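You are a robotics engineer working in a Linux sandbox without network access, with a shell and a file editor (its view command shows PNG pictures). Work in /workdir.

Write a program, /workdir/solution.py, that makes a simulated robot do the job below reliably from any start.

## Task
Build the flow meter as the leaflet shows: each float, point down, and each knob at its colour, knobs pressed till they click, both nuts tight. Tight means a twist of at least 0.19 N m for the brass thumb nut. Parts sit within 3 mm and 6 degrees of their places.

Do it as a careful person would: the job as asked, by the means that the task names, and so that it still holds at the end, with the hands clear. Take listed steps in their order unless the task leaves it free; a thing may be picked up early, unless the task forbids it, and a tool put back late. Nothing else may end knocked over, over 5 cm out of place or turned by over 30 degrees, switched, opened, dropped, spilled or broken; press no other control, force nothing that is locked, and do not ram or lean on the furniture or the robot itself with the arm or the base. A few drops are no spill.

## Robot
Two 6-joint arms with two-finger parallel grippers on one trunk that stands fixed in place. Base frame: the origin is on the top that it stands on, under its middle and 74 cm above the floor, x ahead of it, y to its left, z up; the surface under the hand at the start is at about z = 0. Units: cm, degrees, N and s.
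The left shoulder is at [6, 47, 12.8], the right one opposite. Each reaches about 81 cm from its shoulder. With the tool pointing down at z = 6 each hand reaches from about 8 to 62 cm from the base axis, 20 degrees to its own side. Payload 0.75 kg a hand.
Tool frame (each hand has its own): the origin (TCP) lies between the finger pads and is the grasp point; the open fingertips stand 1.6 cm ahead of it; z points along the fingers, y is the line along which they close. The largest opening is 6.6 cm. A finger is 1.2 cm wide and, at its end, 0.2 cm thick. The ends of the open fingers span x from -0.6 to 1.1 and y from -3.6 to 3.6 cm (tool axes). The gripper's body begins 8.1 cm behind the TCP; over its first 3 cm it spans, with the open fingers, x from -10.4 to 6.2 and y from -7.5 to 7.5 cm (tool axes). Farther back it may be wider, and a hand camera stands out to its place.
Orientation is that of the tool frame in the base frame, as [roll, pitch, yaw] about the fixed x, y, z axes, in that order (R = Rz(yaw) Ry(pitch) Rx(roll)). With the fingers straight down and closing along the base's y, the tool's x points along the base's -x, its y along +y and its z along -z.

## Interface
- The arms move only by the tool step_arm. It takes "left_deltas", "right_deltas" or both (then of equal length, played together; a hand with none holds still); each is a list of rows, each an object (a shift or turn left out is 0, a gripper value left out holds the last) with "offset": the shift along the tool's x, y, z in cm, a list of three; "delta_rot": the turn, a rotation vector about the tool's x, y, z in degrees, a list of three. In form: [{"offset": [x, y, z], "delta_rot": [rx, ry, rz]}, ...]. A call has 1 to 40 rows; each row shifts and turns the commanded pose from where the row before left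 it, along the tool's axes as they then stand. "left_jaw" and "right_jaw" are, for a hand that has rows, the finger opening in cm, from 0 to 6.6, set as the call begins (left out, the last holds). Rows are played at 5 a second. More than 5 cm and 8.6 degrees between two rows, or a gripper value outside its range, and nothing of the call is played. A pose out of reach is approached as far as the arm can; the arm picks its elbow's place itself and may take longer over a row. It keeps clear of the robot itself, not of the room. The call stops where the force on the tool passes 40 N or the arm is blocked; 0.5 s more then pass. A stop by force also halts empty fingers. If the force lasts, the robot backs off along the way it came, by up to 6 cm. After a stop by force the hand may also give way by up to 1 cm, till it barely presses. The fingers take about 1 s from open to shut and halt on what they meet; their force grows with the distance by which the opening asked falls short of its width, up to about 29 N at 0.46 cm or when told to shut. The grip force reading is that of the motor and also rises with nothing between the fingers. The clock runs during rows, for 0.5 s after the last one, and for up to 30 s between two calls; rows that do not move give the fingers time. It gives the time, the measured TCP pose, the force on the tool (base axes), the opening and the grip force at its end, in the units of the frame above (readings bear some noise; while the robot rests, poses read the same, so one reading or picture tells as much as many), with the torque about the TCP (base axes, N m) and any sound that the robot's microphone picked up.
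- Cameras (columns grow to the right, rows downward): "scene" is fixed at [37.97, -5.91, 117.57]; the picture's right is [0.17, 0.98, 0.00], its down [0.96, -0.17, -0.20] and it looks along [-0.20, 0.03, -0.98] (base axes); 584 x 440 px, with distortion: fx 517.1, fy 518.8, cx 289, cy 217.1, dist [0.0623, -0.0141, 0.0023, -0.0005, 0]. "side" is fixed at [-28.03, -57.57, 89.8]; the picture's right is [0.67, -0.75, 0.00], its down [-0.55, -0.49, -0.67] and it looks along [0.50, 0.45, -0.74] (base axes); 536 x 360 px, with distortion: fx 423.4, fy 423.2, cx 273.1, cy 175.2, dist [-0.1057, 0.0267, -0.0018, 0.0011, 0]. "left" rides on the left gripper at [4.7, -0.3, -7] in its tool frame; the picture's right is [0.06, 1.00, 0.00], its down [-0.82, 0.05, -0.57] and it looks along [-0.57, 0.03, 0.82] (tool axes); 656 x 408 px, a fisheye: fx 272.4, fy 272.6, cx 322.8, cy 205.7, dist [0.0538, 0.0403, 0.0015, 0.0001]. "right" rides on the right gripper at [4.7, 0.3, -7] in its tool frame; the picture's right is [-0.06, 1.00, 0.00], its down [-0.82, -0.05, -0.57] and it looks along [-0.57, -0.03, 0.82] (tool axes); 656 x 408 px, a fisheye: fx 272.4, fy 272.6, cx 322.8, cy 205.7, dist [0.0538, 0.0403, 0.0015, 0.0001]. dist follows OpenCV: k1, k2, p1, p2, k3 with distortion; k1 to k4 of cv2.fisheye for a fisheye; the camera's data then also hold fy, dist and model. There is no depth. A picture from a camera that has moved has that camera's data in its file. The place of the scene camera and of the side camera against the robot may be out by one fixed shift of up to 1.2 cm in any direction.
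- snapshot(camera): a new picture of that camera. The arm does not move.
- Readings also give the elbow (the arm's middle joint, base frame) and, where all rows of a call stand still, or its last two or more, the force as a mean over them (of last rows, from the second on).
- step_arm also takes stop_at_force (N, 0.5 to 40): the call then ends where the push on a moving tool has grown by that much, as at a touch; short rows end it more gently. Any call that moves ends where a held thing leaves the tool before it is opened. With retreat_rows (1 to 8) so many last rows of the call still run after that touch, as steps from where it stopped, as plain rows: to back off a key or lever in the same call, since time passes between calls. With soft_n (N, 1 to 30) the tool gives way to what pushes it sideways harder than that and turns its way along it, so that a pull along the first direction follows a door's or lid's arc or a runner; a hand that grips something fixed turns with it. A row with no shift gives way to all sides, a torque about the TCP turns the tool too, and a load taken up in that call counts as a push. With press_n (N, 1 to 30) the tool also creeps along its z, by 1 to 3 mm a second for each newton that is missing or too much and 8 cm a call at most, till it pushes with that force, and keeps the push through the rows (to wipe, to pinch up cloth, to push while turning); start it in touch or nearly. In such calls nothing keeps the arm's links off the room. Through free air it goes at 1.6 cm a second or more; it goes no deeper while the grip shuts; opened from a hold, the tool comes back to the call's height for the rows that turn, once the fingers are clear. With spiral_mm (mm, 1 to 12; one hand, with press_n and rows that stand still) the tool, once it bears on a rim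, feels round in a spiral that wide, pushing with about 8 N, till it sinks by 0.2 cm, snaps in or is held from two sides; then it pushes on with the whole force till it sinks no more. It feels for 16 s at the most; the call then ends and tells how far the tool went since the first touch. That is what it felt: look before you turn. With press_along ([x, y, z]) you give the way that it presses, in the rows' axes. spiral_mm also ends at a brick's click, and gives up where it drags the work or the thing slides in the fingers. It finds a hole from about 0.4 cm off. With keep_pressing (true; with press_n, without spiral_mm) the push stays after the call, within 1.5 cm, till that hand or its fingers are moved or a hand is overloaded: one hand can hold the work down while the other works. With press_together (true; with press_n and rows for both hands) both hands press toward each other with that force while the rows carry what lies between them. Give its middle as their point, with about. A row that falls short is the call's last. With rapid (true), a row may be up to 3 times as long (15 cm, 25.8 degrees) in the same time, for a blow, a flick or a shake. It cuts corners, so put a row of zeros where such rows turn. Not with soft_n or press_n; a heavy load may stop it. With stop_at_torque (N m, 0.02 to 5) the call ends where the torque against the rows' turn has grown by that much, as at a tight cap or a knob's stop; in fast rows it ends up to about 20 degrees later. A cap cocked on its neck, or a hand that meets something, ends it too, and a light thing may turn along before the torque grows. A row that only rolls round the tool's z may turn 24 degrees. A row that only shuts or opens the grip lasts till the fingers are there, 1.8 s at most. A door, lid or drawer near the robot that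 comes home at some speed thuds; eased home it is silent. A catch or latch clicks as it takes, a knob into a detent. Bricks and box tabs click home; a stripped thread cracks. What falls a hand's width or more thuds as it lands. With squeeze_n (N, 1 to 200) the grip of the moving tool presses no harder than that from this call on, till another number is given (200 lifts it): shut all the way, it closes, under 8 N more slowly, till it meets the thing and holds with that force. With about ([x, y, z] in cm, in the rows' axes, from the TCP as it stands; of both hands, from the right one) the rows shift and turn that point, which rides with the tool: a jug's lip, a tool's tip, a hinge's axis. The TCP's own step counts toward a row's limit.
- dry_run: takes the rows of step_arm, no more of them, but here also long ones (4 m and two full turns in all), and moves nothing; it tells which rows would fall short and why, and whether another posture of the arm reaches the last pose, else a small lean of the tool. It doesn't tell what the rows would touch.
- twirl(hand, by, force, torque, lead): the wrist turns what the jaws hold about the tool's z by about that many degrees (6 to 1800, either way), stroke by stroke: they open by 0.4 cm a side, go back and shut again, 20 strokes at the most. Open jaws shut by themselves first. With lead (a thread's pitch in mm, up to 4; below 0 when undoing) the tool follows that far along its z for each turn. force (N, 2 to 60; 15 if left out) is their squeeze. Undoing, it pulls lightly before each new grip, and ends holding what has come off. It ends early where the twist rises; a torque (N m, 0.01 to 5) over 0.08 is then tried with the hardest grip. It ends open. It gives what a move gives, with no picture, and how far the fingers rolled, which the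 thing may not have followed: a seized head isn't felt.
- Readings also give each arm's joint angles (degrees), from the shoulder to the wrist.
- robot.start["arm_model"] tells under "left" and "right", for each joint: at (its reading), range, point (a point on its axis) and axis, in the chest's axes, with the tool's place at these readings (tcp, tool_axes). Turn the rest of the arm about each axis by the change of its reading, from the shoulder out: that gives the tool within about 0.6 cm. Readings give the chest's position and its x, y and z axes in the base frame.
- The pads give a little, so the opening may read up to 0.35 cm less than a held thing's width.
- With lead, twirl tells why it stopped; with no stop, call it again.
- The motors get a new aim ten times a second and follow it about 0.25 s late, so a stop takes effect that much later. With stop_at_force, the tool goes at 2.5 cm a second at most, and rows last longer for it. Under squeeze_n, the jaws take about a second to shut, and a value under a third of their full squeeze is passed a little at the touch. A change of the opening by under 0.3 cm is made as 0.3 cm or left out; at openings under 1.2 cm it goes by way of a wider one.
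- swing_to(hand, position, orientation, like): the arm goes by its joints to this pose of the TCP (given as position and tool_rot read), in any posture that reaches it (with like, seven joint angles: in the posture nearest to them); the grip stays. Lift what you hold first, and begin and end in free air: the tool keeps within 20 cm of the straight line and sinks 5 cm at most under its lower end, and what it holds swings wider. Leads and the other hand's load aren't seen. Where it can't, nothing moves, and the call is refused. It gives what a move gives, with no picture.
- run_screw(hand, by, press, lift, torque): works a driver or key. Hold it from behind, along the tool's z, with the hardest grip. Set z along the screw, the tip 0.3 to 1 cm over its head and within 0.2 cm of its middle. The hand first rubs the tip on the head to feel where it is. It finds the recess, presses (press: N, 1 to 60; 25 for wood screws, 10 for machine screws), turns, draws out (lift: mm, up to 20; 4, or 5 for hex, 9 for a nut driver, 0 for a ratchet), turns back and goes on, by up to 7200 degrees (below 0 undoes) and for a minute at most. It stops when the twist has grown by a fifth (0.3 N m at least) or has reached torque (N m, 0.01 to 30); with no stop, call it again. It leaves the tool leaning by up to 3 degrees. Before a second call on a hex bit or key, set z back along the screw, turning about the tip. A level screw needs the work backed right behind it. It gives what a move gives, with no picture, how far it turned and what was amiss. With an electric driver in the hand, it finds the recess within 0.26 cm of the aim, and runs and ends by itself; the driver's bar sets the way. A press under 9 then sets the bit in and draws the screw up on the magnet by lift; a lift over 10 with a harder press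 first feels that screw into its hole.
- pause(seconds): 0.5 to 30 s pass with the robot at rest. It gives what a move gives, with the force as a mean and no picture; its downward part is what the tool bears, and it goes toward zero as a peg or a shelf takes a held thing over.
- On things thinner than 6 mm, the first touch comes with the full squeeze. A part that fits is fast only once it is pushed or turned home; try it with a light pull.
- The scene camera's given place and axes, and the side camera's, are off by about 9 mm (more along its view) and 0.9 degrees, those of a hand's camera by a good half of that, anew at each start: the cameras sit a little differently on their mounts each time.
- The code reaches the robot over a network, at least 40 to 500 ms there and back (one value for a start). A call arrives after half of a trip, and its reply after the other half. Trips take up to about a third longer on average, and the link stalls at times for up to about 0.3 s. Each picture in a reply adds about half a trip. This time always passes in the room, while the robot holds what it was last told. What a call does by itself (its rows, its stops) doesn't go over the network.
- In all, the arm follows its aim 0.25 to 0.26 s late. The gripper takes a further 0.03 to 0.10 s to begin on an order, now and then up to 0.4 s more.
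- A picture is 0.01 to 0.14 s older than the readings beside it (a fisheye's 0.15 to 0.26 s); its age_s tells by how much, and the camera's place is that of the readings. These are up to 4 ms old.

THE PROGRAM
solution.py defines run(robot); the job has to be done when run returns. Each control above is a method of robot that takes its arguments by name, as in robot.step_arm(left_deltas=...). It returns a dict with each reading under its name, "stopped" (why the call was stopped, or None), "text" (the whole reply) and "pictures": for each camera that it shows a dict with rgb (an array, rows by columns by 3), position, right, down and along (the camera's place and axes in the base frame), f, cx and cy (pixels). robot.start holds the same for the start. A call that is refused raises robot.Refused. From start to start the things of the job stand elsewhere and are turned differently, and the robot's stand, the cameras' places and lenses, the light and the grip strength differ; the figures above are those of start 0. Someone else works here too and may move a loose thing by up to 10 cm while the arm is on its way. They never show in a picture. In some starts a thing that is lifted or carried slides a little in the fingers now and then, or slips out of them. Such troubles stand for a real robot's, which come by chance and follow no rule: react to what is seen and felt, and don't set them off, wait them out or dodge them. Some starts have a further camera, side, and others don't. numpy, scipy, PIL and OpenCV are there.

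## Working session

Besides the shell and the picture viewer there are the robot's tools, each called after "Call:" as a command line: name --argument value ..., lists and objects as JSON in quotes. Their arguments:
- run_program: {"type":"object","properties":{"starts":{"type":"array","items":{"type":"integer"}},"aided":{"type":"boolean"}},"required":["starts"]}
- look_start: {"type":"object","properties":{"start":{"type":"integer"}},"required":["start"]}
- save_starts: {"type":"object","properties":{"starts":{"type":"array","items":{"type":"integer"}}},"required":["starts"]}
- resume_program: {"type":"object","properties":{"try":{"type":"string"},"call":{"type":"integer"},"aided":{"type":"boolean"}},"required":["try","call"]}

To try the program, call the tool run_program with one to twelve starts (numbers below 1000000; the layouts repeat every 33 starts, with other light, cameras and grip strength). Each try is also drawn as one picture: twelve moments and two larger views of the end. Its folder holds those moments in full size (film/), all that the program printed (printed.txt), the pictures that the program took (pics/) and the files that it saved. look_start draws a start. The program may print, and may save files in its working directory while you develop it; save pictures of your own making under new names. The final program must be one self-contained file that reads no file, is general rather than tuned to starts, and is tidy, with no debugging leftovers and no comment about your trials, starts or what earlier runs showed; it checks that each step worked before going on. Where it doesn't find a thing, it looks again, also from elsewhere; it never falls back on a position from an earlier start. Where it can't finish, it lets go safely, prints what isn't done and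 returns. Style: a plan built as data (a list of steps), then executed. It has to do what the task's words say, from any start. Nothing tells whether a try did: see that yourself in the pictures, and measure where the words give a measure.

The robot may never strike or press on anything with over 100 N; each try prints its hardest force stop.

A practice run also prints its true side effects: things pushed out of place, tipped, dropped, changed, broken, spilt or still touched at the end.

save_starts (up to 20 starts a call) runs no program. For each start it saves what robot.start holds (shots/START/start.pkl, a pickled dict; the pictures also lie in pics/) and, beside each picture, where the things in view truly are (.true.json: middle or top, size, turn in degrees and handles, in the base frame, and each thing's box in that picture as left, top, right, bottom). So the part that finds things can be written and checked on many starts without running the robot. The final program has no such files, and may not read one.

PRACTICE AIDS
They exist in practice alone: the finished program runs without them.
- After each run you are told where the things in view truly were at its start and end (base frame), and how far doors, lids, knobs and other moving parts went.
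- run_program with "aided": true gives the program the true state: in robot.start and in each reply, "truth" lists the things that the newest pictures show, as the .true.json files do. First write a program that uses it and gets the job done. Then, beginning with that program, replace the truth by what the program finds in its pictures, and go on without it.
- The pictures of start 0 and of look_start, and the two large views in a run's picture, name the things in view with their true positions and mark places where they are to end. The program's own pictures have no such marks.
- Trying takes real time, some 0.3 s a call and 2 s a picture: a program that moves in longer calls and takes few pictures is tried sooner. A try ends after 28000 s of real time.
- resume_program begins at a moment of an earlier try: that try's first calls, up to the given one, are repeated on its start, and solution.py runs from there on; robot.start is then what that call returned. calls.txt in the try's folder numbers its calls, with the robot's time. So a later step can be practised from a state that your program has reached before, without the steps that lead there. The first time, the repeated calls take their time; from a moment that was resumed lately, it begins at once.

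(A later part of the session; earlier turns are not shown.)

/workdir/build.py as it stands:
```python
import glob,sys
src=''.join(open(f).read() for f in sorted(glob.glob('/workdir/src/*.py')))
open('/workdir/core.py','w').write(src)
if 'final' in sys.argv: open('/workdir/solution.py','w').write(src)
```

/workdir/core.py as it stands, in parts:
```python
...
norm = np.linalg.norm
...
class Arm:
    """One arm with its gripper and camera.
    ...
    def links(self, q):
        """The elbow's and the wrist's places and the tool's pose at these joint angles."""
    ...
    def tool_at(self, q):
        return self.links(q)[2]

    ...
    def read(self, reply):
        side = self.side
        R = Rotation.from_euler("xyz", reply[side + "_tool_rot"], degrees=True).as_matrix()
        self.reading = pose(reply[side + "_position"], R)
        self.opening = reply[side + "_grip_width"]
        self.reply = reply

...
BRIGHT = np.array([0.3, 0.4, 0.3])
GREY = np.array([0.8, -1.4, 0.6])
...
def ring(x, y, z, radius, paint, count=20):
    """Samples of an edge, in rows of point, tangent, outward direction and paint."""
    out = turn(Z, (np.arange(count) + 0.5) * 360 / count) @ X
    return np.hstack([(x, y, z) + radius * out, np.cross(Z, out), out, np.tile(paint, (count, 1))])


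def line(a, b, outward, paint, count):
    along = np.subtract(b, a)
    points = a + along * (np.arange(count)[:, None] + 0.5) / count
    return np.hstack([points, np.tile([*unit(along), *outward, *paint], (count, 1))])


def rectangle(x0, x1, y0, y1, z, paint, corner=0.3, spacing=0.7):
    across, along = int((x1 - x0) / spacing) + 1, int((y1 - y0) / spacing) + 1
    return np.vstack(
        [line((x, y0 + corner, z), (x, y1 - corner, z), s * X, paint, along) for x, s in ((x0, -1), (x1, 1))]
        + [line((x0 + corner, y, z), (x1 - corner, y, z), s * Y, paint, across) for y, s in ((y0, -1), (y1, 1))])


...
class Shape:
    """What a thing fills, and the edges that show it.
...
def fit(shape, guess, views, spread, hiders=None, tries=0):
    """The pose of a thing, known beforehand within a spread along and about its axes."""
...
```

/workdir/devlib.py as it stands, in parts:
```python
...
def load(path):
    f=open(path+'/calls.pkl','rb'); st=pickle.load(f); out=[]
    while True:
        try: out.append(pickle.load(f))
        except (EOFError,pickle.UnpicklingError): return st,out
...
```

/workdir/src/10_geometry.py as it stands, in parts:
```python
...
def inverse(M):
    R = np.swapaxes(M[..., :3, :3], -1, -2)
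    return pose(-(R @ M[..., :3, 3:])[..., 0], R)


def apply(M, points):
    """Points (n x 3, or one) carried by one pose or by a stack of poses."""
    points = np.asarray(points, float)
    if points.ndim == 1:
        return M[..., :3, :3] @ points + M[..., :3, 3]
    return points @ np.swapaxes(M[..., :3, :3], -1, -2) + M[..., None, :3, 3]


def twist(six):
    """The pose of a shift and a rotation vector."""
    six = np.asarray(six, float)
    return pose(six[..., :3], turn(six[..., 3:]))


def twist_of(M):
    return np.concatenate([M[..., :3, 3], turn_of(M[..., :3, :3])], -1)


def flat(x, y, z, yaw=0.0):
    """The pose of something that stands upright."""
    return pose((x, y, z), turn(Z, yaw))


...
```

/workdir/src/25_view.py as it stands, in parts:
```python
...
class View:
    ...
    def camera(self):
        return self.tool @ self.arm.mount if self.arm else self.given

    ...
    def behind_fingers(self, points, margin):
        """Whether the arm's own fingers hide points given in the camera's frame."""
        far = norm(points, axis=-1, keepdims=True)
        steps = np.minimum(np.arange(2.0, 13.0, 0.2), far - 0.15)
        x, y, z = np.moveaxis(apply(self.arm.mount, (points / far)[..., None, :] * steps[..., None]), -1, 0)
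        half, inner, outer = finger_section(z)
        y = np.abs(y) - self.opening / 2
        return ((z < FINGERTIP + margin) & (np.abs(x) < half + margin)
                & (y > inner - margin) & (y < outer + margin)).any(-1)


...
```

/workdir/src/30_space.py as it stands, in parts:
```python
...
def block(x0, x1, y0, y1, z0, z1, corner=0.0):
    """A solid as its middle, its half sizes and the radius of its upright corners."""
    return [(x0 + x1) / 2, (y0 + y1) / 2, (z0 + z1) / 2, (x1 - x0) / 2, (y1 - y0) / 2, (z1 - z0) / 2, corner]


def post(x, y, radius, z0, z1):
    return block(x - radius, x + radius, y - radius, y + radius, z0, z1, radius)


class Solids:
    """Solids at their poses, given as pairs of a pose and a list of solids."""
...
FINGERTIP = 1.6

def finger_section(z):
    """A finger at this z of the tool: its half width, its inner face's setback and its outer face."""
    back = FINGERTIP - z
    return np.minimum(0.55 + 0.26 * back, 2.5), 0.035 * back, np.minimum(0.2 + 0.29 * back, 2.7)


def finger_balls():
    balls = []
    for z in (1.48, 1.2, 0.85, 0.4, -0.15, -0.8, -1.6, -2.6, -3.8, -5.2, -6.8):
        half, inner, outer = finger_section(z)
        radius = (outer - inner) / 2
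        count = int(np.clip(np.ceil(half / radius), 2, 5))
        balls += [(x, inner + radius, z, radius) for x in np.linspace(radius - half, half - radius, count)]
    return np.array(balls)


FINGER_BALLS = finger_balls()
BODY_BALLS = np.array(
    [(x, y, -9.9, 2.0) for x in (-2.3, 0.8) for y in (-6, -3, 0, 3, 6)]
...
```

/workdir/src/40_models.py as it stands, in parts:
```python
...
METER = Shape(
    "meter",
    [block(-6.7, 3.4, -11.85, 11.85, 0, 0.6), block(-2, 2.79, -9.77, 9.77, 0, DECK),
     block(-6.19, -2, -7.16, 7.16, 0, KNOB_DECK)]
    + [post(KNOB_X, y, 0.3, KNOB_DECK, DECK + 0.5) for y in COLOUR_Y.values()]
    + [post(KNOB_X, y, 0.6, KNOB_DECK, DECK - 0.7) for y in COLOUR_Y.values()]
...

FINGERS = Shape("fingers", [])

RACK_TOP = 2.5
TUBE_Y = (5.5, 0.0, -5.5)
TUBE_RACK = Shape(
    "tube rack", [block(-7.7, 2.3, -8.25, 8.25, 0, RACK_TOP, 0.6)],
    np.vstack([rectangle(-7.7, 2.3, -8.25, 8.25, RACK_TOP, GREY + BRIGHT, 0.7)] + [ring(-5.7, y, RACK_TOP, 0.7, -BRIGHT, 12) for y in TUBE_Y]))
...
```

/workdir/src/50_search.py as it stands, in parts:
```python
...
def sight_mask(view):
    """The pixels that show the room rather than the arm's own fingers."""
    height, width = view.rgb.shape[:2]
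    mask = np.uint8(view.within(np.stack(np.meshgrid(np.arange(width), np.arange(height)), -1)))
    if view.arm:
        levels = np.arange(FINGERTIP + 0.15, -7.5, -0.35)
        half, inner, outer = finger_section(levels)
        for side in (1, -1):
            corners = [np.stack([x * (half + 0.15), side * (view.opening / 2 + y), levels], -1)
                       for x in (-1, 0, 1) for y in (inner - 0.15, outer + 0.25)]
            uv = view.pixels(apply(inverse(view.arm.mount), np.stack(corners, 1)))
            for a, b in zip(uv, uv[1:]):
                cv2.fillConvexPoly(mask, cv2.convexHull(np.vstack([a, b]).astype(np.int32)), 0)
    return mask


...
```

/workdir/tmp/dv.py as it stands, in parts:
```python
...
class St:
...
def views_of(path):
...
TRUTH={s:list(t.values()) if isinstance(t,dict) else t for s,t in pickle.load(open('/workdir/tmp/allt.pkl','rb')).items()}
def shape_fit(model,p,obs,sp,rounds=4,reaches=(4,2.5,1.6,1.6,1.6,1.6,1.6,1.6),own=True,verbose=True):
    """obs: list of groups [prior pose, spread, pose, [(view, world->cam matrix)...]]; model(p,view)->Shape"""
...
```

```bash
cd /workdir && python3 - <<'EOF'
s=open('src/30_space.py').read()
a=s.index('def finger_section'); b=s.index('FINGER_BALLS =')
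s=s[:a]+'''def finger_section(z):
    """A finger at this z of the tool: its ends in x, and how far its two faces lie outside the opening."""
    back = FINGERTIP - z
    return (np.maximum(-0.12 - 0.365 * back, -2.7), np.minimum(0.86 + 0.21 * back, 2.4),
            0.1 * back, np.minimum(0.23 + 0.41 * back, 2.9))


def finger_balls():
    balls = []
    for z in (1.47, 1.2, 0.85, 0.4, -0.15, -0.8, -1.6, -2.6, -3.8, -5.2, -6.8):
        low, high, inner, outer = finger_section(z)
        low, radius = min(low, -0.6), (outer - inner) / 2
        count = int(np.clip(np.ceil((high - low) / radius / 2), 2, 5))
        balls += [(x, inner + radius, z, radius) for x in np.linspace(low + radius, high - radius, count)]
    return np.array(balls)


'''+s[b:]
open('src/30_space.py','w').write(s)
s=open('src/25_view.py').read()
s=s.replace("half, inner, outer = finger_section(z)","low, high, inner, outer = finger_section(z)").replace("(np.abs(x) < half + margin)","(x > low - margin) & (x < high + margin)")
open('src/25_view.py','w').write(s)
s=open('src/50_search.py').read()
s=s.replace("half, inner, outer = finger_section(levels)","low, high, inner, outer = finger_section(levels)").replace("np.stack([x * (half + 0.15), side","np.stack([x, side").replace("for x in (-1, 0, 1) for y in (inner - 0.15, outer + 0.25)]","for x in (low - 0.1, high + 0.1) for y in (inner - 0.1, outer + 0.1)]")
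open('src/50_search.py','w').write(s)
s=open('src/40_models.py').read()
s=s.replace('''FINGERS = Shape("fingers", [])''','''FINGERS = Shape("open fingers", [], np.vstack([
    line(np.multiply(a, mirror), np.multiply(b, mirror), np.multiply(outward, mirror), -BRIGHT, count)
    for mirror in ((1, 1, 1), (1, -1, 1)) for a, b, outward, count in (
        ((0.70, 3.293, 1.5), (0.01, 3.290, 1.5), (0, -1, 0.3), 8),
        ((0.926, 3.658, 1.2), (1.544, 4.906, -1.8), (1, 0.3, 0.3), 18),
        ((-0.218, 3.321, 1.2), (-1.933, 3.800, -3.5), (-0.3, -1, 0), 18))]))''')
open('src/40_models.py','w').write(s)
EOF
python3 build.py; cat > tmp/c3.py <<'EOF'
from dv import *
OBS=pickle.load(open('tmp/c2.pkl','rb'))
def whiten(H,floor):
    F=np.diag(np.square(floor)); W=H@np.linalg.inv(np.eye(6)+F@H); e,U=np.linalg.eigh((W+W.T)/2); return (U*np.sqrt(np.maximum(e,0))).T
FL=[.015,.015,.015,.05,.05,.05]
D={}; robs=[]
def rack(p,v):
    x0,x1,y,hx,hr=p; z=RACK_TOP
    return Shape('r',[block(x0,x1,-y,y,0,z,.6)],np.vstack([rectangle(-7.7,2.3,-8.25,8.25,z,GREY+BRIGHT,.7)]+[ring(-5.7,k,z,hr,-BRIGHT,12) for k in TUBE_Y]))
def rack(p,v):
    x0,x1,y,hr=p; z=RACK_TOP; w=GREY+BRIGHT
    return Shape('r',[block(x0,x1,-y,y,0,z,.6)],np.vstack([line((x,-7.4,z),(x,7.4,z),s*X,w,22) for x,s in((x0,-1),(x1,1))]+[line((-7,s*y,z),(1.6,s*y,z),s*Y,w,13) for s in(1,-1)]+[ring(-5.7,k,z,hr,-BRIGHT,12) for k in TUBE_Y]))
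for s in OBS:
    st,A,V=views_of(f'runs/010_start{s}'); a=A['left']; obs=OBS[s]
    fs=[fit(FINGERS,v.tool,[v],[.35,.35,.35,.6,.6,.6],tries=4000) for v in V[:4]]; k=int(np.argmax([f.count for f in fs])); a.mount=inverse(inverse(V[k].camera)@fs[k].pose)
    core_sp=[.35]*3+[.6]*3
    M=inverse(a.given_mount); o=[[M,core_sp,inverse(a.mount),[(v,np.eye(4)) for v in V[:8]]]]
    shape_fit(lambda p,v:FINGERS,[0],o,[1],5,own=False,verbose=False); a.mount=inverse(o[0][2]); print(s,[round(f.support,2) for f in fs],a.mount[:3,3],twist_of(inverse(a.given_mount)@a.mount))
    Q=np.array([V[i].read_joints for i,_,_ in obs]); Ms=np.array([m for _,m,_ in obs]); W=np.array([whiten(h,FL) for _,_,h in obs])
    def res(x):
        E=inverse(Ms)@inverse(a.tool_at(Q+x[:6])@a.mount)@flat(*x[6:10]); return np.r_[(W@twist_of(E)[...,None]).ravel(),x[:6]/2,x[8]/.3]
    M0=V[obs[0][0]].camera@Ms[0]; r=least_squares(res,np.r_[np.zeros(6),M0[:2,3],0,0]); a.offsets=r.x[:6]; print('  meter only',round(r.cost,1),r.x)
    tb=[t for t in TRUTH[s] if 'tube' in t['name']]; c=np.mean([t['centre'] for t in tb],0); Rk=flat(c[0],c[1],0,tb[0]['yaw']+90)
    hid=Solids([(Rk,[post(0,y,1.1,2.6,9.6) for y in TUBE_Y]+[post(-5.7,y,.7,2.6,3.7) for y in TUBE_Y if any('float' in t['name'] and norm(apply(Rk,[-5.7,y,2.6])-t['centre'])<1 for t in TRUTH[s])]),(flat(*r.x[6:8],0),METER.solids)])
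    ro=[]
    for i,v in enumerate(V):
        f=fit(TUBE_RACK,Rk,[v],[.6,.6,.6,1,1,1.5],hid,1500)
        if f.count>45 and f.support>.6: o=[Rk,[1,1,1,2,2,2],f.pose,[(v,inverse(v.camera))],hid]; robs.append(o); ro.append((i,o))
    D[s]=(a,V,obs,ro,Rk,hid)
p=shape_fit(rack,[-7.7,2.3,8.25,.7],robs,[.3]*4,5)
out={}
for s,(a,V,obs,ro,Rk,hid) in D.items():
    rr=[]
    for i,o in ro:
        f=fit(rack(p,None),o[2],[V[i]],[1,1,1,2,2,2],hid); rr.append((i,inverse(V[i].camera)@f.pose,f.information))
    print(s,len(rr),np.median([twist_of(inverse(Rk)@o[2]) for i,o in ro],0),np.std([twist_of(inverse(Rk)@o[2]) for i,o in ro],0))
    out[s]=dict(mount=a.mount,given=a.given_mount,off=a.offsets,Q=np.array([v.read_joints for v in V]),meter=obs,rack=rr,Rk=Rk)
pickle.dump(out,open('tmp/c3.pkl','wb'))
EOF
python3 tmp/c3.py
```

```text
0 [np.float64(0.96), np.float64(0.94), np.float64(0.93), np.float64(0.97)] [ 4.66 -0.49 -6.64] [-0.17 -0.13  0.29 -0.02  0.48  0.36]
  meter only 139.9 [-0.    0.25 -0.46  1.2  -1.95 -0.08 33.07  0.26 -0.27 -2.24]
3 [np.float64(0.48), np.float64(0.48), np.float64(0.9), np.float64(0.63)] [ 5.3   0.2  -7.79] [ 0.45  0.04 -1.03 -0.21  0.8  -0.04]
  meter only 160.6 [-0.   -0.53  0.31  1.63 -0.14 -0.14 32.48  0.58 -0.26  0.33]
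4 [np.float64(0.93), np.float64(0.95), np.float64(0.92), np.float64(0.94)] [ 4.31 -0.69 -6.47] [-0.46  0.07  0.62  0.29  0.41 -0.69]
  meter only 13.4 [ 0.   -0.01 -0.31 -2.85  1.2   1.48 30.97 -0.45 -0.18 -0.39]
13 [np.float64(0.96), np.float64(0.96), np.float64(0.92), np.float64(0.94)] [ 4.56 -0.65 -7.15] [-0.4   0.2  -0.1  -0.06 -0.04 -0.27]
  meter only 152.7 [-0.   -0.47 -0.33 -2.99  1.83  1.17 25.93  4.7  -0.08 -0.85]
23 [np.float64(0.96), np.float64(0.96), np.float64(0.95), np.float64(0.96)] [ 4.77 -0.59 -7.17] [-0.36  0.05 -0.22  0.07  0.4  -0.71]
  meter only 32.3 [ 0.    0.23 -0.45  0.97  0.79  2.45 32.25 -9.59 -0.28  0.72]
28 [np.float64(0.97), np.float64(0.97), np.float64(0.92), np.float64(0.96)] [ 4.59 -0.82 -7.11] [-0.5   0.16 -0.05 -0.24  0.3  -0.22]
  meter only 121.1 [-0.   -0.18 -0.2   1.18 -0.73 -0.48 32.7   0.29  0.02 -1.72]
rms 0.146 support 0.92 
p  [-7.69, 2.326, 8.202, 0.677] 
sd [0.002, 0.007, 0.003, 0.001]
0 7 [ 0.81 -0.1  -0.19  0.4  -0.09 -2.51] [0.74 0.24 0.23 0.46 0.2  0.18]
3 11 [ 0.25  0.47 -0.03  0.09 -0.22  0.71] [0.2  0.14 0.17 0.2  0.26 0.11]
4 8 [-0.85 -0.51 -0.2   0.2  -0.04 -0.42] [0.12 0.16 0.04 0.16 0.19 0.08]
13 6 [-0.82 -0.4   0.18  0.35 -0.27 -0.79] [0.09 0.15 0.08 0.19 0.31 0.18]
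23 11 [-0.05  0.45 -0.22  0.22 -0.07  0.62] [0.16 0.18 0.12 0.21 0.16 0.1 ]
28 9 [ 0.58  0.09 -0.01  0.26 -0.16 -1.96] [0.53 0.35 0.2  0.28 0.31 0.17]
```

```bash
cd /workdir && cat > tmp/c4.py <<'EOF'
from dv import *
D=pickle.load(open('tmp/c3.pkl','rb'))
a=Arm(St(pickle.load(open('shots/0/start.pkl','rb'))),'left')
def whiten(H,floor):
    F=np.diag(np.square(floor)); W=H@np.linalg.inv(np.eye(6)+F@H); e,U=np.linalg.eigh((W+W.T)/2); return (U*np.sqrt(np.maximum(e,0))).T
FL=[.015,.015,.015,.05,.05,.05]
def tau(q):
    def U(q):
        e,w,t=a.links(q); return 9.81/100*(0.8*(e[...,2]+a.shoulder[2])/2+0.9*(e[...,2]+w[...,2])/2+0.8*apply(t,[-1.5,0,-11])[...,2])
    return np.stack([-(U(q+np.eye(6)[j]*1e-2)-U(q))/np.radians(1e-2) for j in range(6)],-1)
def run(s,comp,lash,verbose=False):
    d=D[s]; Q=d['Q']; TA=tau(Q); SG=np.sign(Q-np.vstack([Q[:1],Q[:-1]]))
    O=d['meter']+d['rack']; I=[o[0] for o in O]; Ms=np.array([o[1] for o in O]); W=np.array([whiten(o[2],FL) for o in O]); n=len(d['meter'])
    def err(x):
        C=a.tool_at(Q[I]+x[:6]+comp*x[20:26]*TA[I]+lash*x[26:32]*SG[I])@d['given']@twist(x[6:12])
        B=np.array([flat(*x[12:16])]*n+[d['Rk']@flat(*x[16:20])]*(len(O)-n))
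        return twist_of(inverse(Ms)@inverse(C)@B)
    def res(x): return np.r_[(W@err(x)[...,None]).ravel(),x[:6]/2,x[6:9]/.35,x[9:12]/.4,x[14]/.3,x[16:18]/.03,x[18]/.3,x[19]/.3,x[20:26]/1,x[26:32]/.3]
    M0=a.tool_at(Q[I[0]]+d['off'])@d['mount']@Ms[0]; x0=np.zeros(32); x0[12:14]=M0[:2,3]
    r=least_squares(res,x0); x=r.x; m=d['given']@twist(x[6:12])
    print(s,comp,lash,'cost %.0f n %d'%(r.cost,len(O)),'off',x[:6],'mount',m[:3,3],'vs fingers',twist_of(m@inverse(d['mount'])),'meter',x[12:16],'rack',x[16:20]); 
    if comp or lash: print('     comp',x[20:26],'lash',x[26:32])
    if verbose: print(np.c_[err(x),Q[I]])
for c,l in((0,0),(1,0),(1,1)):
    for s in D: run(s,c,l)
EOF
python3 tmp/c4.py
```

```text
0 0 0 cost 106 n 15 off [-1.04  0.08 -0.3   1.2  -1.82 -2.59] mount [ 4.74 -0.41 -6.63] vs fingers [ 0.06  0.04 -0.01  0.4  -0.28 -0.11] meter [32.13  0.02 -0.17 -0.62] rack [ 0.22 -0.13 -0.01 -0.85]
3 0 0 cost 43 n 19 off [-0.71 -0.33  0.    1.68 -0.2  -0.64] mount [ 5.28  0.4  -7.63] vs fingers [-0.05  0.11  0.14  0.4  -0.24  0.4 ] meter [32.07  0.08 -0.28 -0.22] rack [ 0.03 -0.03 -0.13  0.27]
4 0 0 cost 27 n 16 off [ 1.43  0.08 -0.26 -2.75  0.85  1.14] mount [ 4.27 -0.53 -6.33] vs fingers [-0.04  0.07  0.14  0.19  0.07  0.88] meter [32.27  0.01 -0.38  0.57] rack [-0.08  0.05 -0.4   0.41]
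13 0 0 cost 40 n 14 off [ 1.63 -0.33 -0.3  -3.01  1.36  1.16] mount [ 4.48 -0.52 -6.97] vs fingers [-0.1   0.08  0.17  0.24 -0.09  0.27] meter [27.24  5.02 -0.24  0.54] rack [-0.09  0.04 -0.21  0.53]
23 0 0 cost 23 n 19 off [-0.26  0.16 -0.51  0.98  0.61  2.09] mount [ 4.68 -0.41 -7.02] vs fingers [-0.08  0.08  0.16  0.19  0.08  0.92] meter [32.03 -9.91 -0.2  -0.04] rack [-0.07  0.05 -0.27 -0.08]
28 0 0 cost 85 n 17 off [-0.72 -0.16 -0.14  1.09 -0.88 -2.89] mount [ 4.66 -0.76 -7.07] vs fingers [ 0.04  0.01  0.03  0.26 -0.21  0.28] meter [32.11 -0.06  0.01 -0.29] rack [ 0.07 -0.05 -0.08 -0.42]
0 1 0 cost 79 n 15 off [-0.99 -0.64  0.77  1.17 -2.07 -2.57] mount [ 4.74 -0.45 -6.83] vs fingers [ 0.06  0.02 -0.2   0.33 -0.2  -0.11] meter [32.11  0.1   0.07 -0.58] rack [ 0.16 -0.09  0.23 -0.83]
     comp [-0.    0.05 -0.14 -0.34 -0.74 -0.02] lash [0. 0. 0. 0. 0. 0.]
3 1 0 cost 42 n 19 off [-0.71 -0.43 -0.34  1.68 -0.17 -0.63] mount [ 5.28  0.4  -7.64] vs fingers [-0.05  0.11  0.13  0.4  -0.25  0.4 ] meter [32.07  0.09 -0.25 -0.23] rack [ 0.02 -0.02 -0.09  0.26]
     comp [-0.    0.01  0.09 -0.02 -0.04  0.05] lash [0. 0. 0. 0. 0. 0.]
4 1 0 cost 20 n 16 off [ 1.4   0.56 -0.02 -2.75  0.8   1.12] mount [ 4.34 -0.51 -6.7 ] vs fingers [ 0.02  0.09 -0.22  0.23  0.08  0.88] meter [32.28 -0.03 -0.13  0.56] rack [-0.06  0.03 -0.18  0.42]
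     comp [-0.   -0.04 -0.08 -0.92 -0.67 -0.04] lash [0. 0. 0. 0. 0. 0.]
13 1 0 cost 35 n 14 off [ 1.64 -0.04 -1.21 -3.02  1.49  1.16] mount [ 4.5  -0.5  -7.11] vs fingers [-0.08  0.1   0.04  0.28 -0.08  0.27] meter [27.26  4.99 -0.12  0.55] rack [-0.07  0.03 -0.08  0.55]
     comp [-0.   -0.02  0.18 -0.38 -0.3  -0.  ] lash [0. 0. 0. 0. 0. 0.]
23 1 0 cost 20 n 19 off [-0.26  0.41 -1.61  0.99  0.76  2.08] mount [ 4.69 -0.4  -7.05] vs fingers [-0.07  0.08  0.13  0.21  0.09  0.92] meter [32.04 -9.94 -0.16 -0.04] rack [-0.05  0.04 -0.26 -0.09]
     comp [-0.   -0.02  0.24 -0.11 -0.46 -0.12] lash [0. 0. 0. 0. 0. 0.]
28 1 0 cost 75 n 17 off [-0.71 -0.43  0.92  1.09 -0.98 -2.87] mount [ 4.66 -0.76 -7.28] vs fingers [ 0.05  0.01 -0.18  0.24 -0.16  0.28] meter [32.1  -0.03  0.2  -0.3 ] rack [ 0.06 -0.04  0.16 -0.42]
     comp [-0.    0.03 -0.25 -0.49  0.02  0.09] lash [0. 0. 0. 0. 0. 0.]
0 1 1 cost 74 n 15 off [-0.97 -0.39  1.19  1.16 -2.09 -2.57] mount [ 4.74 -0.43 -6.88] vs fingers [ 0.06  0.03 -0.25  0.37 -0.16 -0.11] meter [32.12  0.09  0.09 -0.51] rack [ 0.15 -0.09  0.22 -0.8 ]
     comp [-0.    0.02 -0.27 -0.52 -0.77 -0.01] lash [-0.02 -0.01 -0.02 -0.04 -0.02 -0.05]
3 1 1 cost 37 n 19 off [-0.64 -0.15 -0.65  1.62 -0.13 -0.63] mount [ 5.27  0.38 -7.61] vs fingers [-0.06  0.1   0.16  0.37 -0.21  0.4 ] meter [32.1   0.08 -0.28 -0.14] rack [ 0.02 -0.02 -0.16  0.29]
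     comp [-0.   -0.02  0.14 -0.06  0.08  0.04] lash [ 0.    0.02 -0.02 -0.01 -0.01 -0.03]
4 1 1 cost 15 n 16 off [ 1.46  0.65  0.35 -2.78  0.74  1.17] mount [ 4.34 -0.53 -6.76] vs fingers [ 0.03  0.07 -0.28  0.2   0.06  0.88] meter [32.32 -0.02 -0.11  0.58] rack [-0.04  0.02 -0.13  0.43]
     comp [ 0.   -0.04 -0.18 -0.88 -0.69  0.04] lash [-0.05 -0.01 -0.   -0.04 -0.01 -0.02]
13 1 1 cost 30 n 14 off [ 1.72 -0.03 -1.12 -3.06  1.51  1.21] mount [ 4.49 -0.5  -7.17] vs fingers [-0.08  0.1  -0.02  0.29 -0.04  0.27] meter [27.3   5.01 -0.07  0.62] rack [-0.06  0.02 -0.    0.59]
     comp [-0.   -0.01  0.15 -0.54 -0.42  0.01] lash [ 0.04 -0.06 -0.05  0.06 -0.03 -0.07]
23 1 1 cost 17 n 19 off [-0.26  0.34 -1.24  0.99  0.73  2.09] mount [ 4.7  -0.41 -7.07] vs fingers [-0.07  0.08  0.11  0.19  0.09  0.92] meter [32.04 -9.94 -0.16 -0.08] rack [-0.05  0.04 -0.23 -0.08]
     comp [ 0.   -0.01  0.15 -0.21 -0.39 -0.11] lash [-0.   -0.02 -0.   -0.01  0.    0.03]
28 1 1 cost 56 n 17 off [-0.77 -0.66  0.71  1.15 -1.1  -2.95] mount [ 4.66 -0.76 -7.27] vs fingers [ 0.05  0.01 -0.18  0.28 -0.18  0.28] meter [32.1  -0.05  0.22 -0.26] rack [ 0.05 -0.03  0.15 -0.42]
     comp [ 0.    0.05 -0.15 -0.39  0.14  0.03] lash [-0.01 -0.03 -0.01 -0.    0.07 -0.01]
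```

```bash
cd /workdir && ls && wc -l src/*.py tmp/*.py devlib.py build.py
```

```text
__pycache__
build.py
core.py
devlib.py
lib0.py
lib1.py
pics
runs
shots
solution.py
src
start0
tmp
  104 src/10_geometry.py
  112 src/20_arm.py
   76 src/25_view.py
  133 src/30_space.py
  105 src/35_shapes.py
   34 src/40_models.py
  109 src/45_fit.py
   99 src/50_search.py
    9 tmp/b1.py
   52 tmp/b2.py
   47 tmp/b3.py
   15 tmp/b4.py
   27 tmp/c1.py
   12 tmp/c2.py
   38 tmp/c3.py
   25 tmp/c4.py
   10 tmp/cal0.py
   24 tmp/d1.py
   13 tmp/d2.py
   11 tmp/d3.py
   63 tmp/dv.py
   36 tmp/f1.py
   24 tmp/fg.py
   17 tmp/fg2.py
   26 tmp/g.py
   36 tmp/gather.py
   32 tmp/k1.py
    6 tmp/m.py
   17 tmp/mont.py
   14 tmp/o1.py
   14 tmp/o2.py
   17 tmp/plot.py
   20 tmp/t.py
   35 devlib.py
    4 build.py
 1416 total
```

```bash
cd /workdir && cat src/10_geometry.py src/20_arm.py src/25_view.py
```

```text
"""Builds the flow meter of the leaflet with two arms and their hand cameras.

Lengths are in cm and angles in degrees. A pose is a 4 x 4 matrix in the base
frame. Every part has its origin in the middle of its foot and its z up.
"""
import itertools
from dataclasses import dataclass, field
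from functools import cached_property

import cv2
import numpy as np
from scipy import ndimage
from scipy.optimize import least_squares
from scipy.sparse.csgraph import dijkstra
from scipy.spatial.transform import Rotation


class Trouble(Exception):
    """A step did not go as it should; the message tells how."""


# ---------------------------------------------------------------- geometry

X, Y, Z = np.eye(3)
norm = np.linalg.norm


def unit(v):
    return v / (norm(v, axis=-1, keepdims=True) + 1e-12)


def turn(axis, degrees=1.0):
    """Rotation matrices about an axis, or of a rotation vector."""
    v = np.radians(np.asarray(degrees, float)[..., None] * axis)
    return Rotation.from_rotvec(v.reshape(-1, 3)).as_matrix().reshape(v.shape[:-1] + (3, 3))


def turn_of(R):
    """The rotation vectors of rotation matrices."""
    return np.degrees(Rotation.from_matrix(R.reshape(-1, 3, 3)).as_rotvec()).reshape(R.shape[:-1])


def pose(place=(0, 0, 0), R=np.eye(3)):
    place = np.asarray(place, float)
    M = np.zeros(np.broadcast_shapes(place.shape[:-1], R.shape[:-2]) + (4, 4))
    M[..., :3, :3], M[..., :3, 3], M[..., 3, 3] = R, place, 1
    return M


def inverse(M):
    R = np.swapaxes(M[..., :3, :3], -1, -2)
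    return pose(-(R @ M[..., :3, 3:])[..., 0], R)


def apply(M, points):
    """Points (n x 3, or one) carried by one pose or by a stack of poses."""
    points = np.asarray(points, float)
    if points.ndim == 1:
        return M[..., :3, :3] @ points + M[..., :3, 3]
    return points @ np.swapaxes(M[..., :3, :3], -1, -2) + M[..., None, :3, 3]


def twist(six):
    """The pose of a shift and a rotation vector."""
    six = np.asarray(six, float)
    return pose(six[..., :3], turn(six[..., 3:]))


def twist_of(M):
    return np.concatenate([M[..., :3, 3], turn_of(M[..., :3, :3])], -1)


def flat(x, y, z, yaw=0.0):
    """The pose of something that stands upright."""
    return pose((x, y, z), turn(Z, yaw))


def yaw_of(M):
    return np.degrees(np.arctan2(M[..., 1, 0], M[..., 0, 0]))


def tilt_of(M):
    return np.degrees(np.arccos(np.clip(M[..., 2, 2], -1, 1)))


def shifted(M, by):
    return pose(by) @ M


def between(A, B, parts):
    """Poses on the straight way from A to B, at these parts of it."""
    parts = np.asarray(parts, float)
    R = A[:3, :3] @ turn(turn_of(A[:3, :3].T @ B[:3, :3]), parts)
    return pose(A[:3, 3] + parts[:, None] * (B[:3, 3] - A[:3, 3]), R)


def downward(yaw, lean=0.0):
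    """Tool axes with the fingers down, leaning toward the yaw's direction by lean."""
    return turn(Z, yaw) @ turn(Y, 180 - np.asarray(lean, float))


def grid(*axes):
    """All combinations of the values, as one array for each axis."""
    return [a.ravel() for a in np.meshgrid(*axes, indexing="ij")]


# ---------------------------------------------------------------- the arms

UPPER_ARM, FOREARM, HAND = np.array([6.0, 0.0, 30.0]), 30.0, 20.0
JOINT_LOW = np.array([-165, -95, 22, -110, 14, -170.0])
JOINT_HIGH = np.array([165, 66, 165, 110, 122, 170.0])
WIDE_OPEN = 6.6


class Arm:
    """One arm with its gripper and camera.

    The joints' readings are off by constant offsets, which the calibration
    finds. joints and pose are the corrected ones, and so are all goals.
    """

    def __init__(self, robot, side):
        self.robot, self.side = robot, side
        start = robot.start
        self.shoulder = np.add(start["arm_model"][side]["point"][1], start["chest position"])
        self.outward = np.sign(self.shoulder[1])
        self.offsets = np.zeros(6)
        self.read(start)
        self.given_mount = inverse(self.reading) @ camera_pose(start["pictures"][side])
        self.mount = self.given_mount
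        self.command = self.reading
        self.jaw = self.opening

    def links(self, q):
        """The elbow's and the wrist's places and the tool's pose at these joint angles."""
        q = np.moveaxis(np.asarray(q, float), -1, 0)
        upper = turn(Z, q[0]) @ turn(Y, q[1])
        fore = upper @ turn(Y, q[2] - 90)
        tool = fore @ turn(X, q[3]) @ turn(Y, q[4]) @ turn(X, q[5]) @ turn(Y, 90)
        elbow = self.shoulder + upper @ UPPER_ARM
        wrist = elbow + FOREARM * fore[..., 0]
        return elbow, wrist, pose(wrist + HAND * tool[..., 2], tool)

    def tool_at(self, q):
        return self.links(q)[2]

    def joints_for(self, tool):
        """Joint angles, elbow up, for tool poses; NaN where the arm is too short."""
        x, y, z = np.moveaxis(tool[..., :3, 3] - HAND * tool[..., :3, 2] - self.shoulder, -1, 0)
        far, upper = np.sqrt(x * x + y * y + z * z), norm(UPPER_ARM)
        short = far > upper + FOREARM - 0.05
        at_shoulder = np.arccos(np.clip((upper**2 + far**2 - FOREARM**2) / (2 * upper * far), -1, 1))
        at_elbow = np.arccos(np.clip((upper**2 + FOREARM**2 - far**2) / (2 * upper * FOREARM), -1, 1))
        crank = np.arctan2(UPPER_ARM[0], UPPER_ARM[2])
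        a, b, c = np.degrees([np.arctan2(y, x), np.arctan2(np.hypot(x, y), z) - at_shoulder - crank,
                              np.pi - at_elbow + crank])
        M = np.swapaxes(turn(Z, a) @ turn(Y, b + c - 90), -1, -2) @ tool[..., :3, :3] @ turn(Y, -90)
        d, e, f = np.degrees([np.arctan2(M[..., 1, 0], -M[..., 2, 0]), np.arccos(np.clip(M[..., 0, 0], -1, 1)),
                              np.arctan2(M[..., 0, 1], M[..., 0, 2])])
        return np.where(short[..., None], np.nan, np.stack([a, b, c, d, e, f], -1))

    def leeway(self, q):
        """How far joint angles are from the nearest end of their range; below 0 out of reach."""
        return np.nan_to_num(np.minimum(q - JOINT_LOW, JOINT_HIGH - q).min(-1), nan=-99)

    def read(self, reply):
        side = self.side
        R = Rotation.from_euler("xyz", reply[side + "_tool_rot"], degrees=True).as_matrix()
        self.reading = pose(reply[side + "_position"], R)
        self.opening = reply[side + "_grip_width"]
        self.reply = reply

    @property
    def joints(self):
        return self.joints_for(self.reading) + self.offsets

    @property
    def pose(self):
        return self.tool_at(self.joints)

    @property
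    def aim(self):
        """The joint angles that the arm was last told to take."""
        return self.joints_for(self.command) + self.offsets

    def divide(self, path, step, angle):
        """The path from its first set of joint angles on, in legs of at most this step and angle."""
        legs = []
        for a, b in zip(path, path[1:]):
            poses = self.tool_at(np.linspace(a, b, 7))
            moves = 6 * twist_of(inverse(poses[:-1]) @ poses[1:])
            count = max(norm(moves[:, :3], axis=1).max() / step, norm(moves[:, 3:], axis=1).max() / angle,
                        np.abs(b - a).max() / angle)
            legs += list(np.linspace(a, b, int(count) + 2)[1:])
        return np.array(legs)

    def play(self, path, jaw=None, **options):
        """Sends a row or more for each set of joint angles; gives why the arm stopped short, or None."""
        goals = self.tool_at(self.divide([self.aim, *path], 3.0, 7.0) - self.offsets)
        if jaw is not None:
            self.jaw = options[self.side + "_jaw"] = float(np.clip(jaw, 0, WIDE_OPEN))
        for first in range(0, len(goals), 40):
            poses = np.concatenate([[self.command], goals[first:first + 40]])
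            steps = np.round(twist_of(inverse(poses[:-1]) @ poses[1:]), 6)
            rows = [{"offset": s[:3].tolist(), "delta_rot": s[3:].tolist()} for s in steps]
            self.read(self.robot.step_arm(**{self.side + "_deltas": rows}, **options))
            why = self.reply["stopped"] or ("out of reach" if "out of reach" in self.reply["text"] else None)
            self.command = self.reading if why or "press_n" in options else poses[-1]
            if why:
                return why
        return None


def camera_pose(picture):
    axes = np.array([picture["right"], picture["down"], picture["along"]], float).T
    return pose(picture["position"], Rotation.from_matrix(axes).as_matrix())


# ---------------------------------------------------------------- pictures

class View:
    """One picture, with the arm that carried the camera, if any."""

    def __init__(self, picture, arm=None):
        self.lens, self.arm = picture, arm
        self.rgb = picture["rgb"]
        self.given = camera_pose(picture)
        if arm:
            self.read_joints = arm.joints_for(self.given @ inverse(arm.given_mount))
            self.opening = arm.opening

    @cached_property
    def grain(self):
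        """The covariance of the colours' slope from pixel to pixel where the picture is plain."""
        image = cv2.blur(cv2.GaussianBlur(self.rgb.astype(np.float32), (0, 0), 0.65), (1, 3))
        slopes = np.gradient(image, axis=1)[::3, ::3][self.rgb[::3, ::3, 1] > 60]
        size = norm(slopes, axis=1)
        return np.cov(slopes[size < 2.5 * np.median(size)].T)

    @property
    def tool(self):
        return self.arm.tool_at(self.read_joints + self.arm.offsets)

    @property
    def camera(self):
        return self.tool @ self.arm.mount if self.arm else self.given

    def pixels(self, points):
        """Where points, given in the camera's frame, lie in the picture."""
        x, y, z = np.moveaxis(points, -1, 0)
        k = self.lens["dist"]
        if self.lens["model"] == "fisheye":
            r = np.hypot(x, y) + 1e-9
            t = np.arctan2(r, z)
            scale = t * np.polyval([*k[3::-1], 1], t * t) / r
            a, b = x * scale, y * scale
        else:
            x, y = np.clip(x / np.maximum(z, 1e-3), -1.2, 1.2), np.clip(y / np.maximum(z, 1e-3), -1.2, 1.2)
            r2 = x * x + y * y
            scale = np.polyval([k[4], k[1], k[0], 1], r2)
            a = x * scale + 2 * k[2] * x * y + k[3] * (r2 + 2 * x * x)
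            b = y * scale + 2 * k[3] * x * y + k[2] * (r2 + 2 * y * y)
        return np.stack([self.lens["f"] * a + self.lens["cx"], self.lens["fy"] * b + self.lens["cy"]], -1)

    def project(self, points):
        return self.pixels(apply(inverse(self.camera), points))

    def within(self, uv, border=4):
        """Whether pixels lie in the picture and, for a fisheye, in its lit circle."""
        height, width = self.rgb.shape[:2]
        u, v = np.moveaxis(uv, -1, 0)
        inside = (u > border) & (u < width - 1 - border) & (v > border) & (v < height - 1 - border)
        if self.lens["model"] == "fisheye":
            inside &= np.hypot(u - self.lens["cx"], v - self.lens["cy"]) < 1.12 * self.lens["f"]
        return inside

    def behind_fingers(self, points, margin):
        """Whether the arm's own fingers hide points given in the camera's frame."""
        far = norm(points, axis=-1, keepdims=True)
        steps = np.minimum(np.arange(2.0, 13.0, 0.2), far - 0.15)
        x, y, z = np.moveaxis(apply(self.arm.mount, (points / far)[..., None, :] * steps[..., None]), -1, 0)
        low, high, inner, outer = finger_section(z)
        y = np.abs(y) - self.opening / 2
        return ((z < FINGERTIP + margin) & (x > low - margin) & (x < high + margin)
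                & (y > inner - margin) & (y < outer + margin)).any(-1)


def sample(image, uv, how=cv2.INTER_LINEAR):
    """The image's values at pixels of any shape."""
    rows = uv.astype(np.float32).reshape(-1, uv.shape[-2], 2)
    values = cv2.remap(image, rows, None, how, borderMode=cv2.BORDER_REPLICATE)
    return values.reshape(uv.shape[:-1] + image.shape[2:])
```

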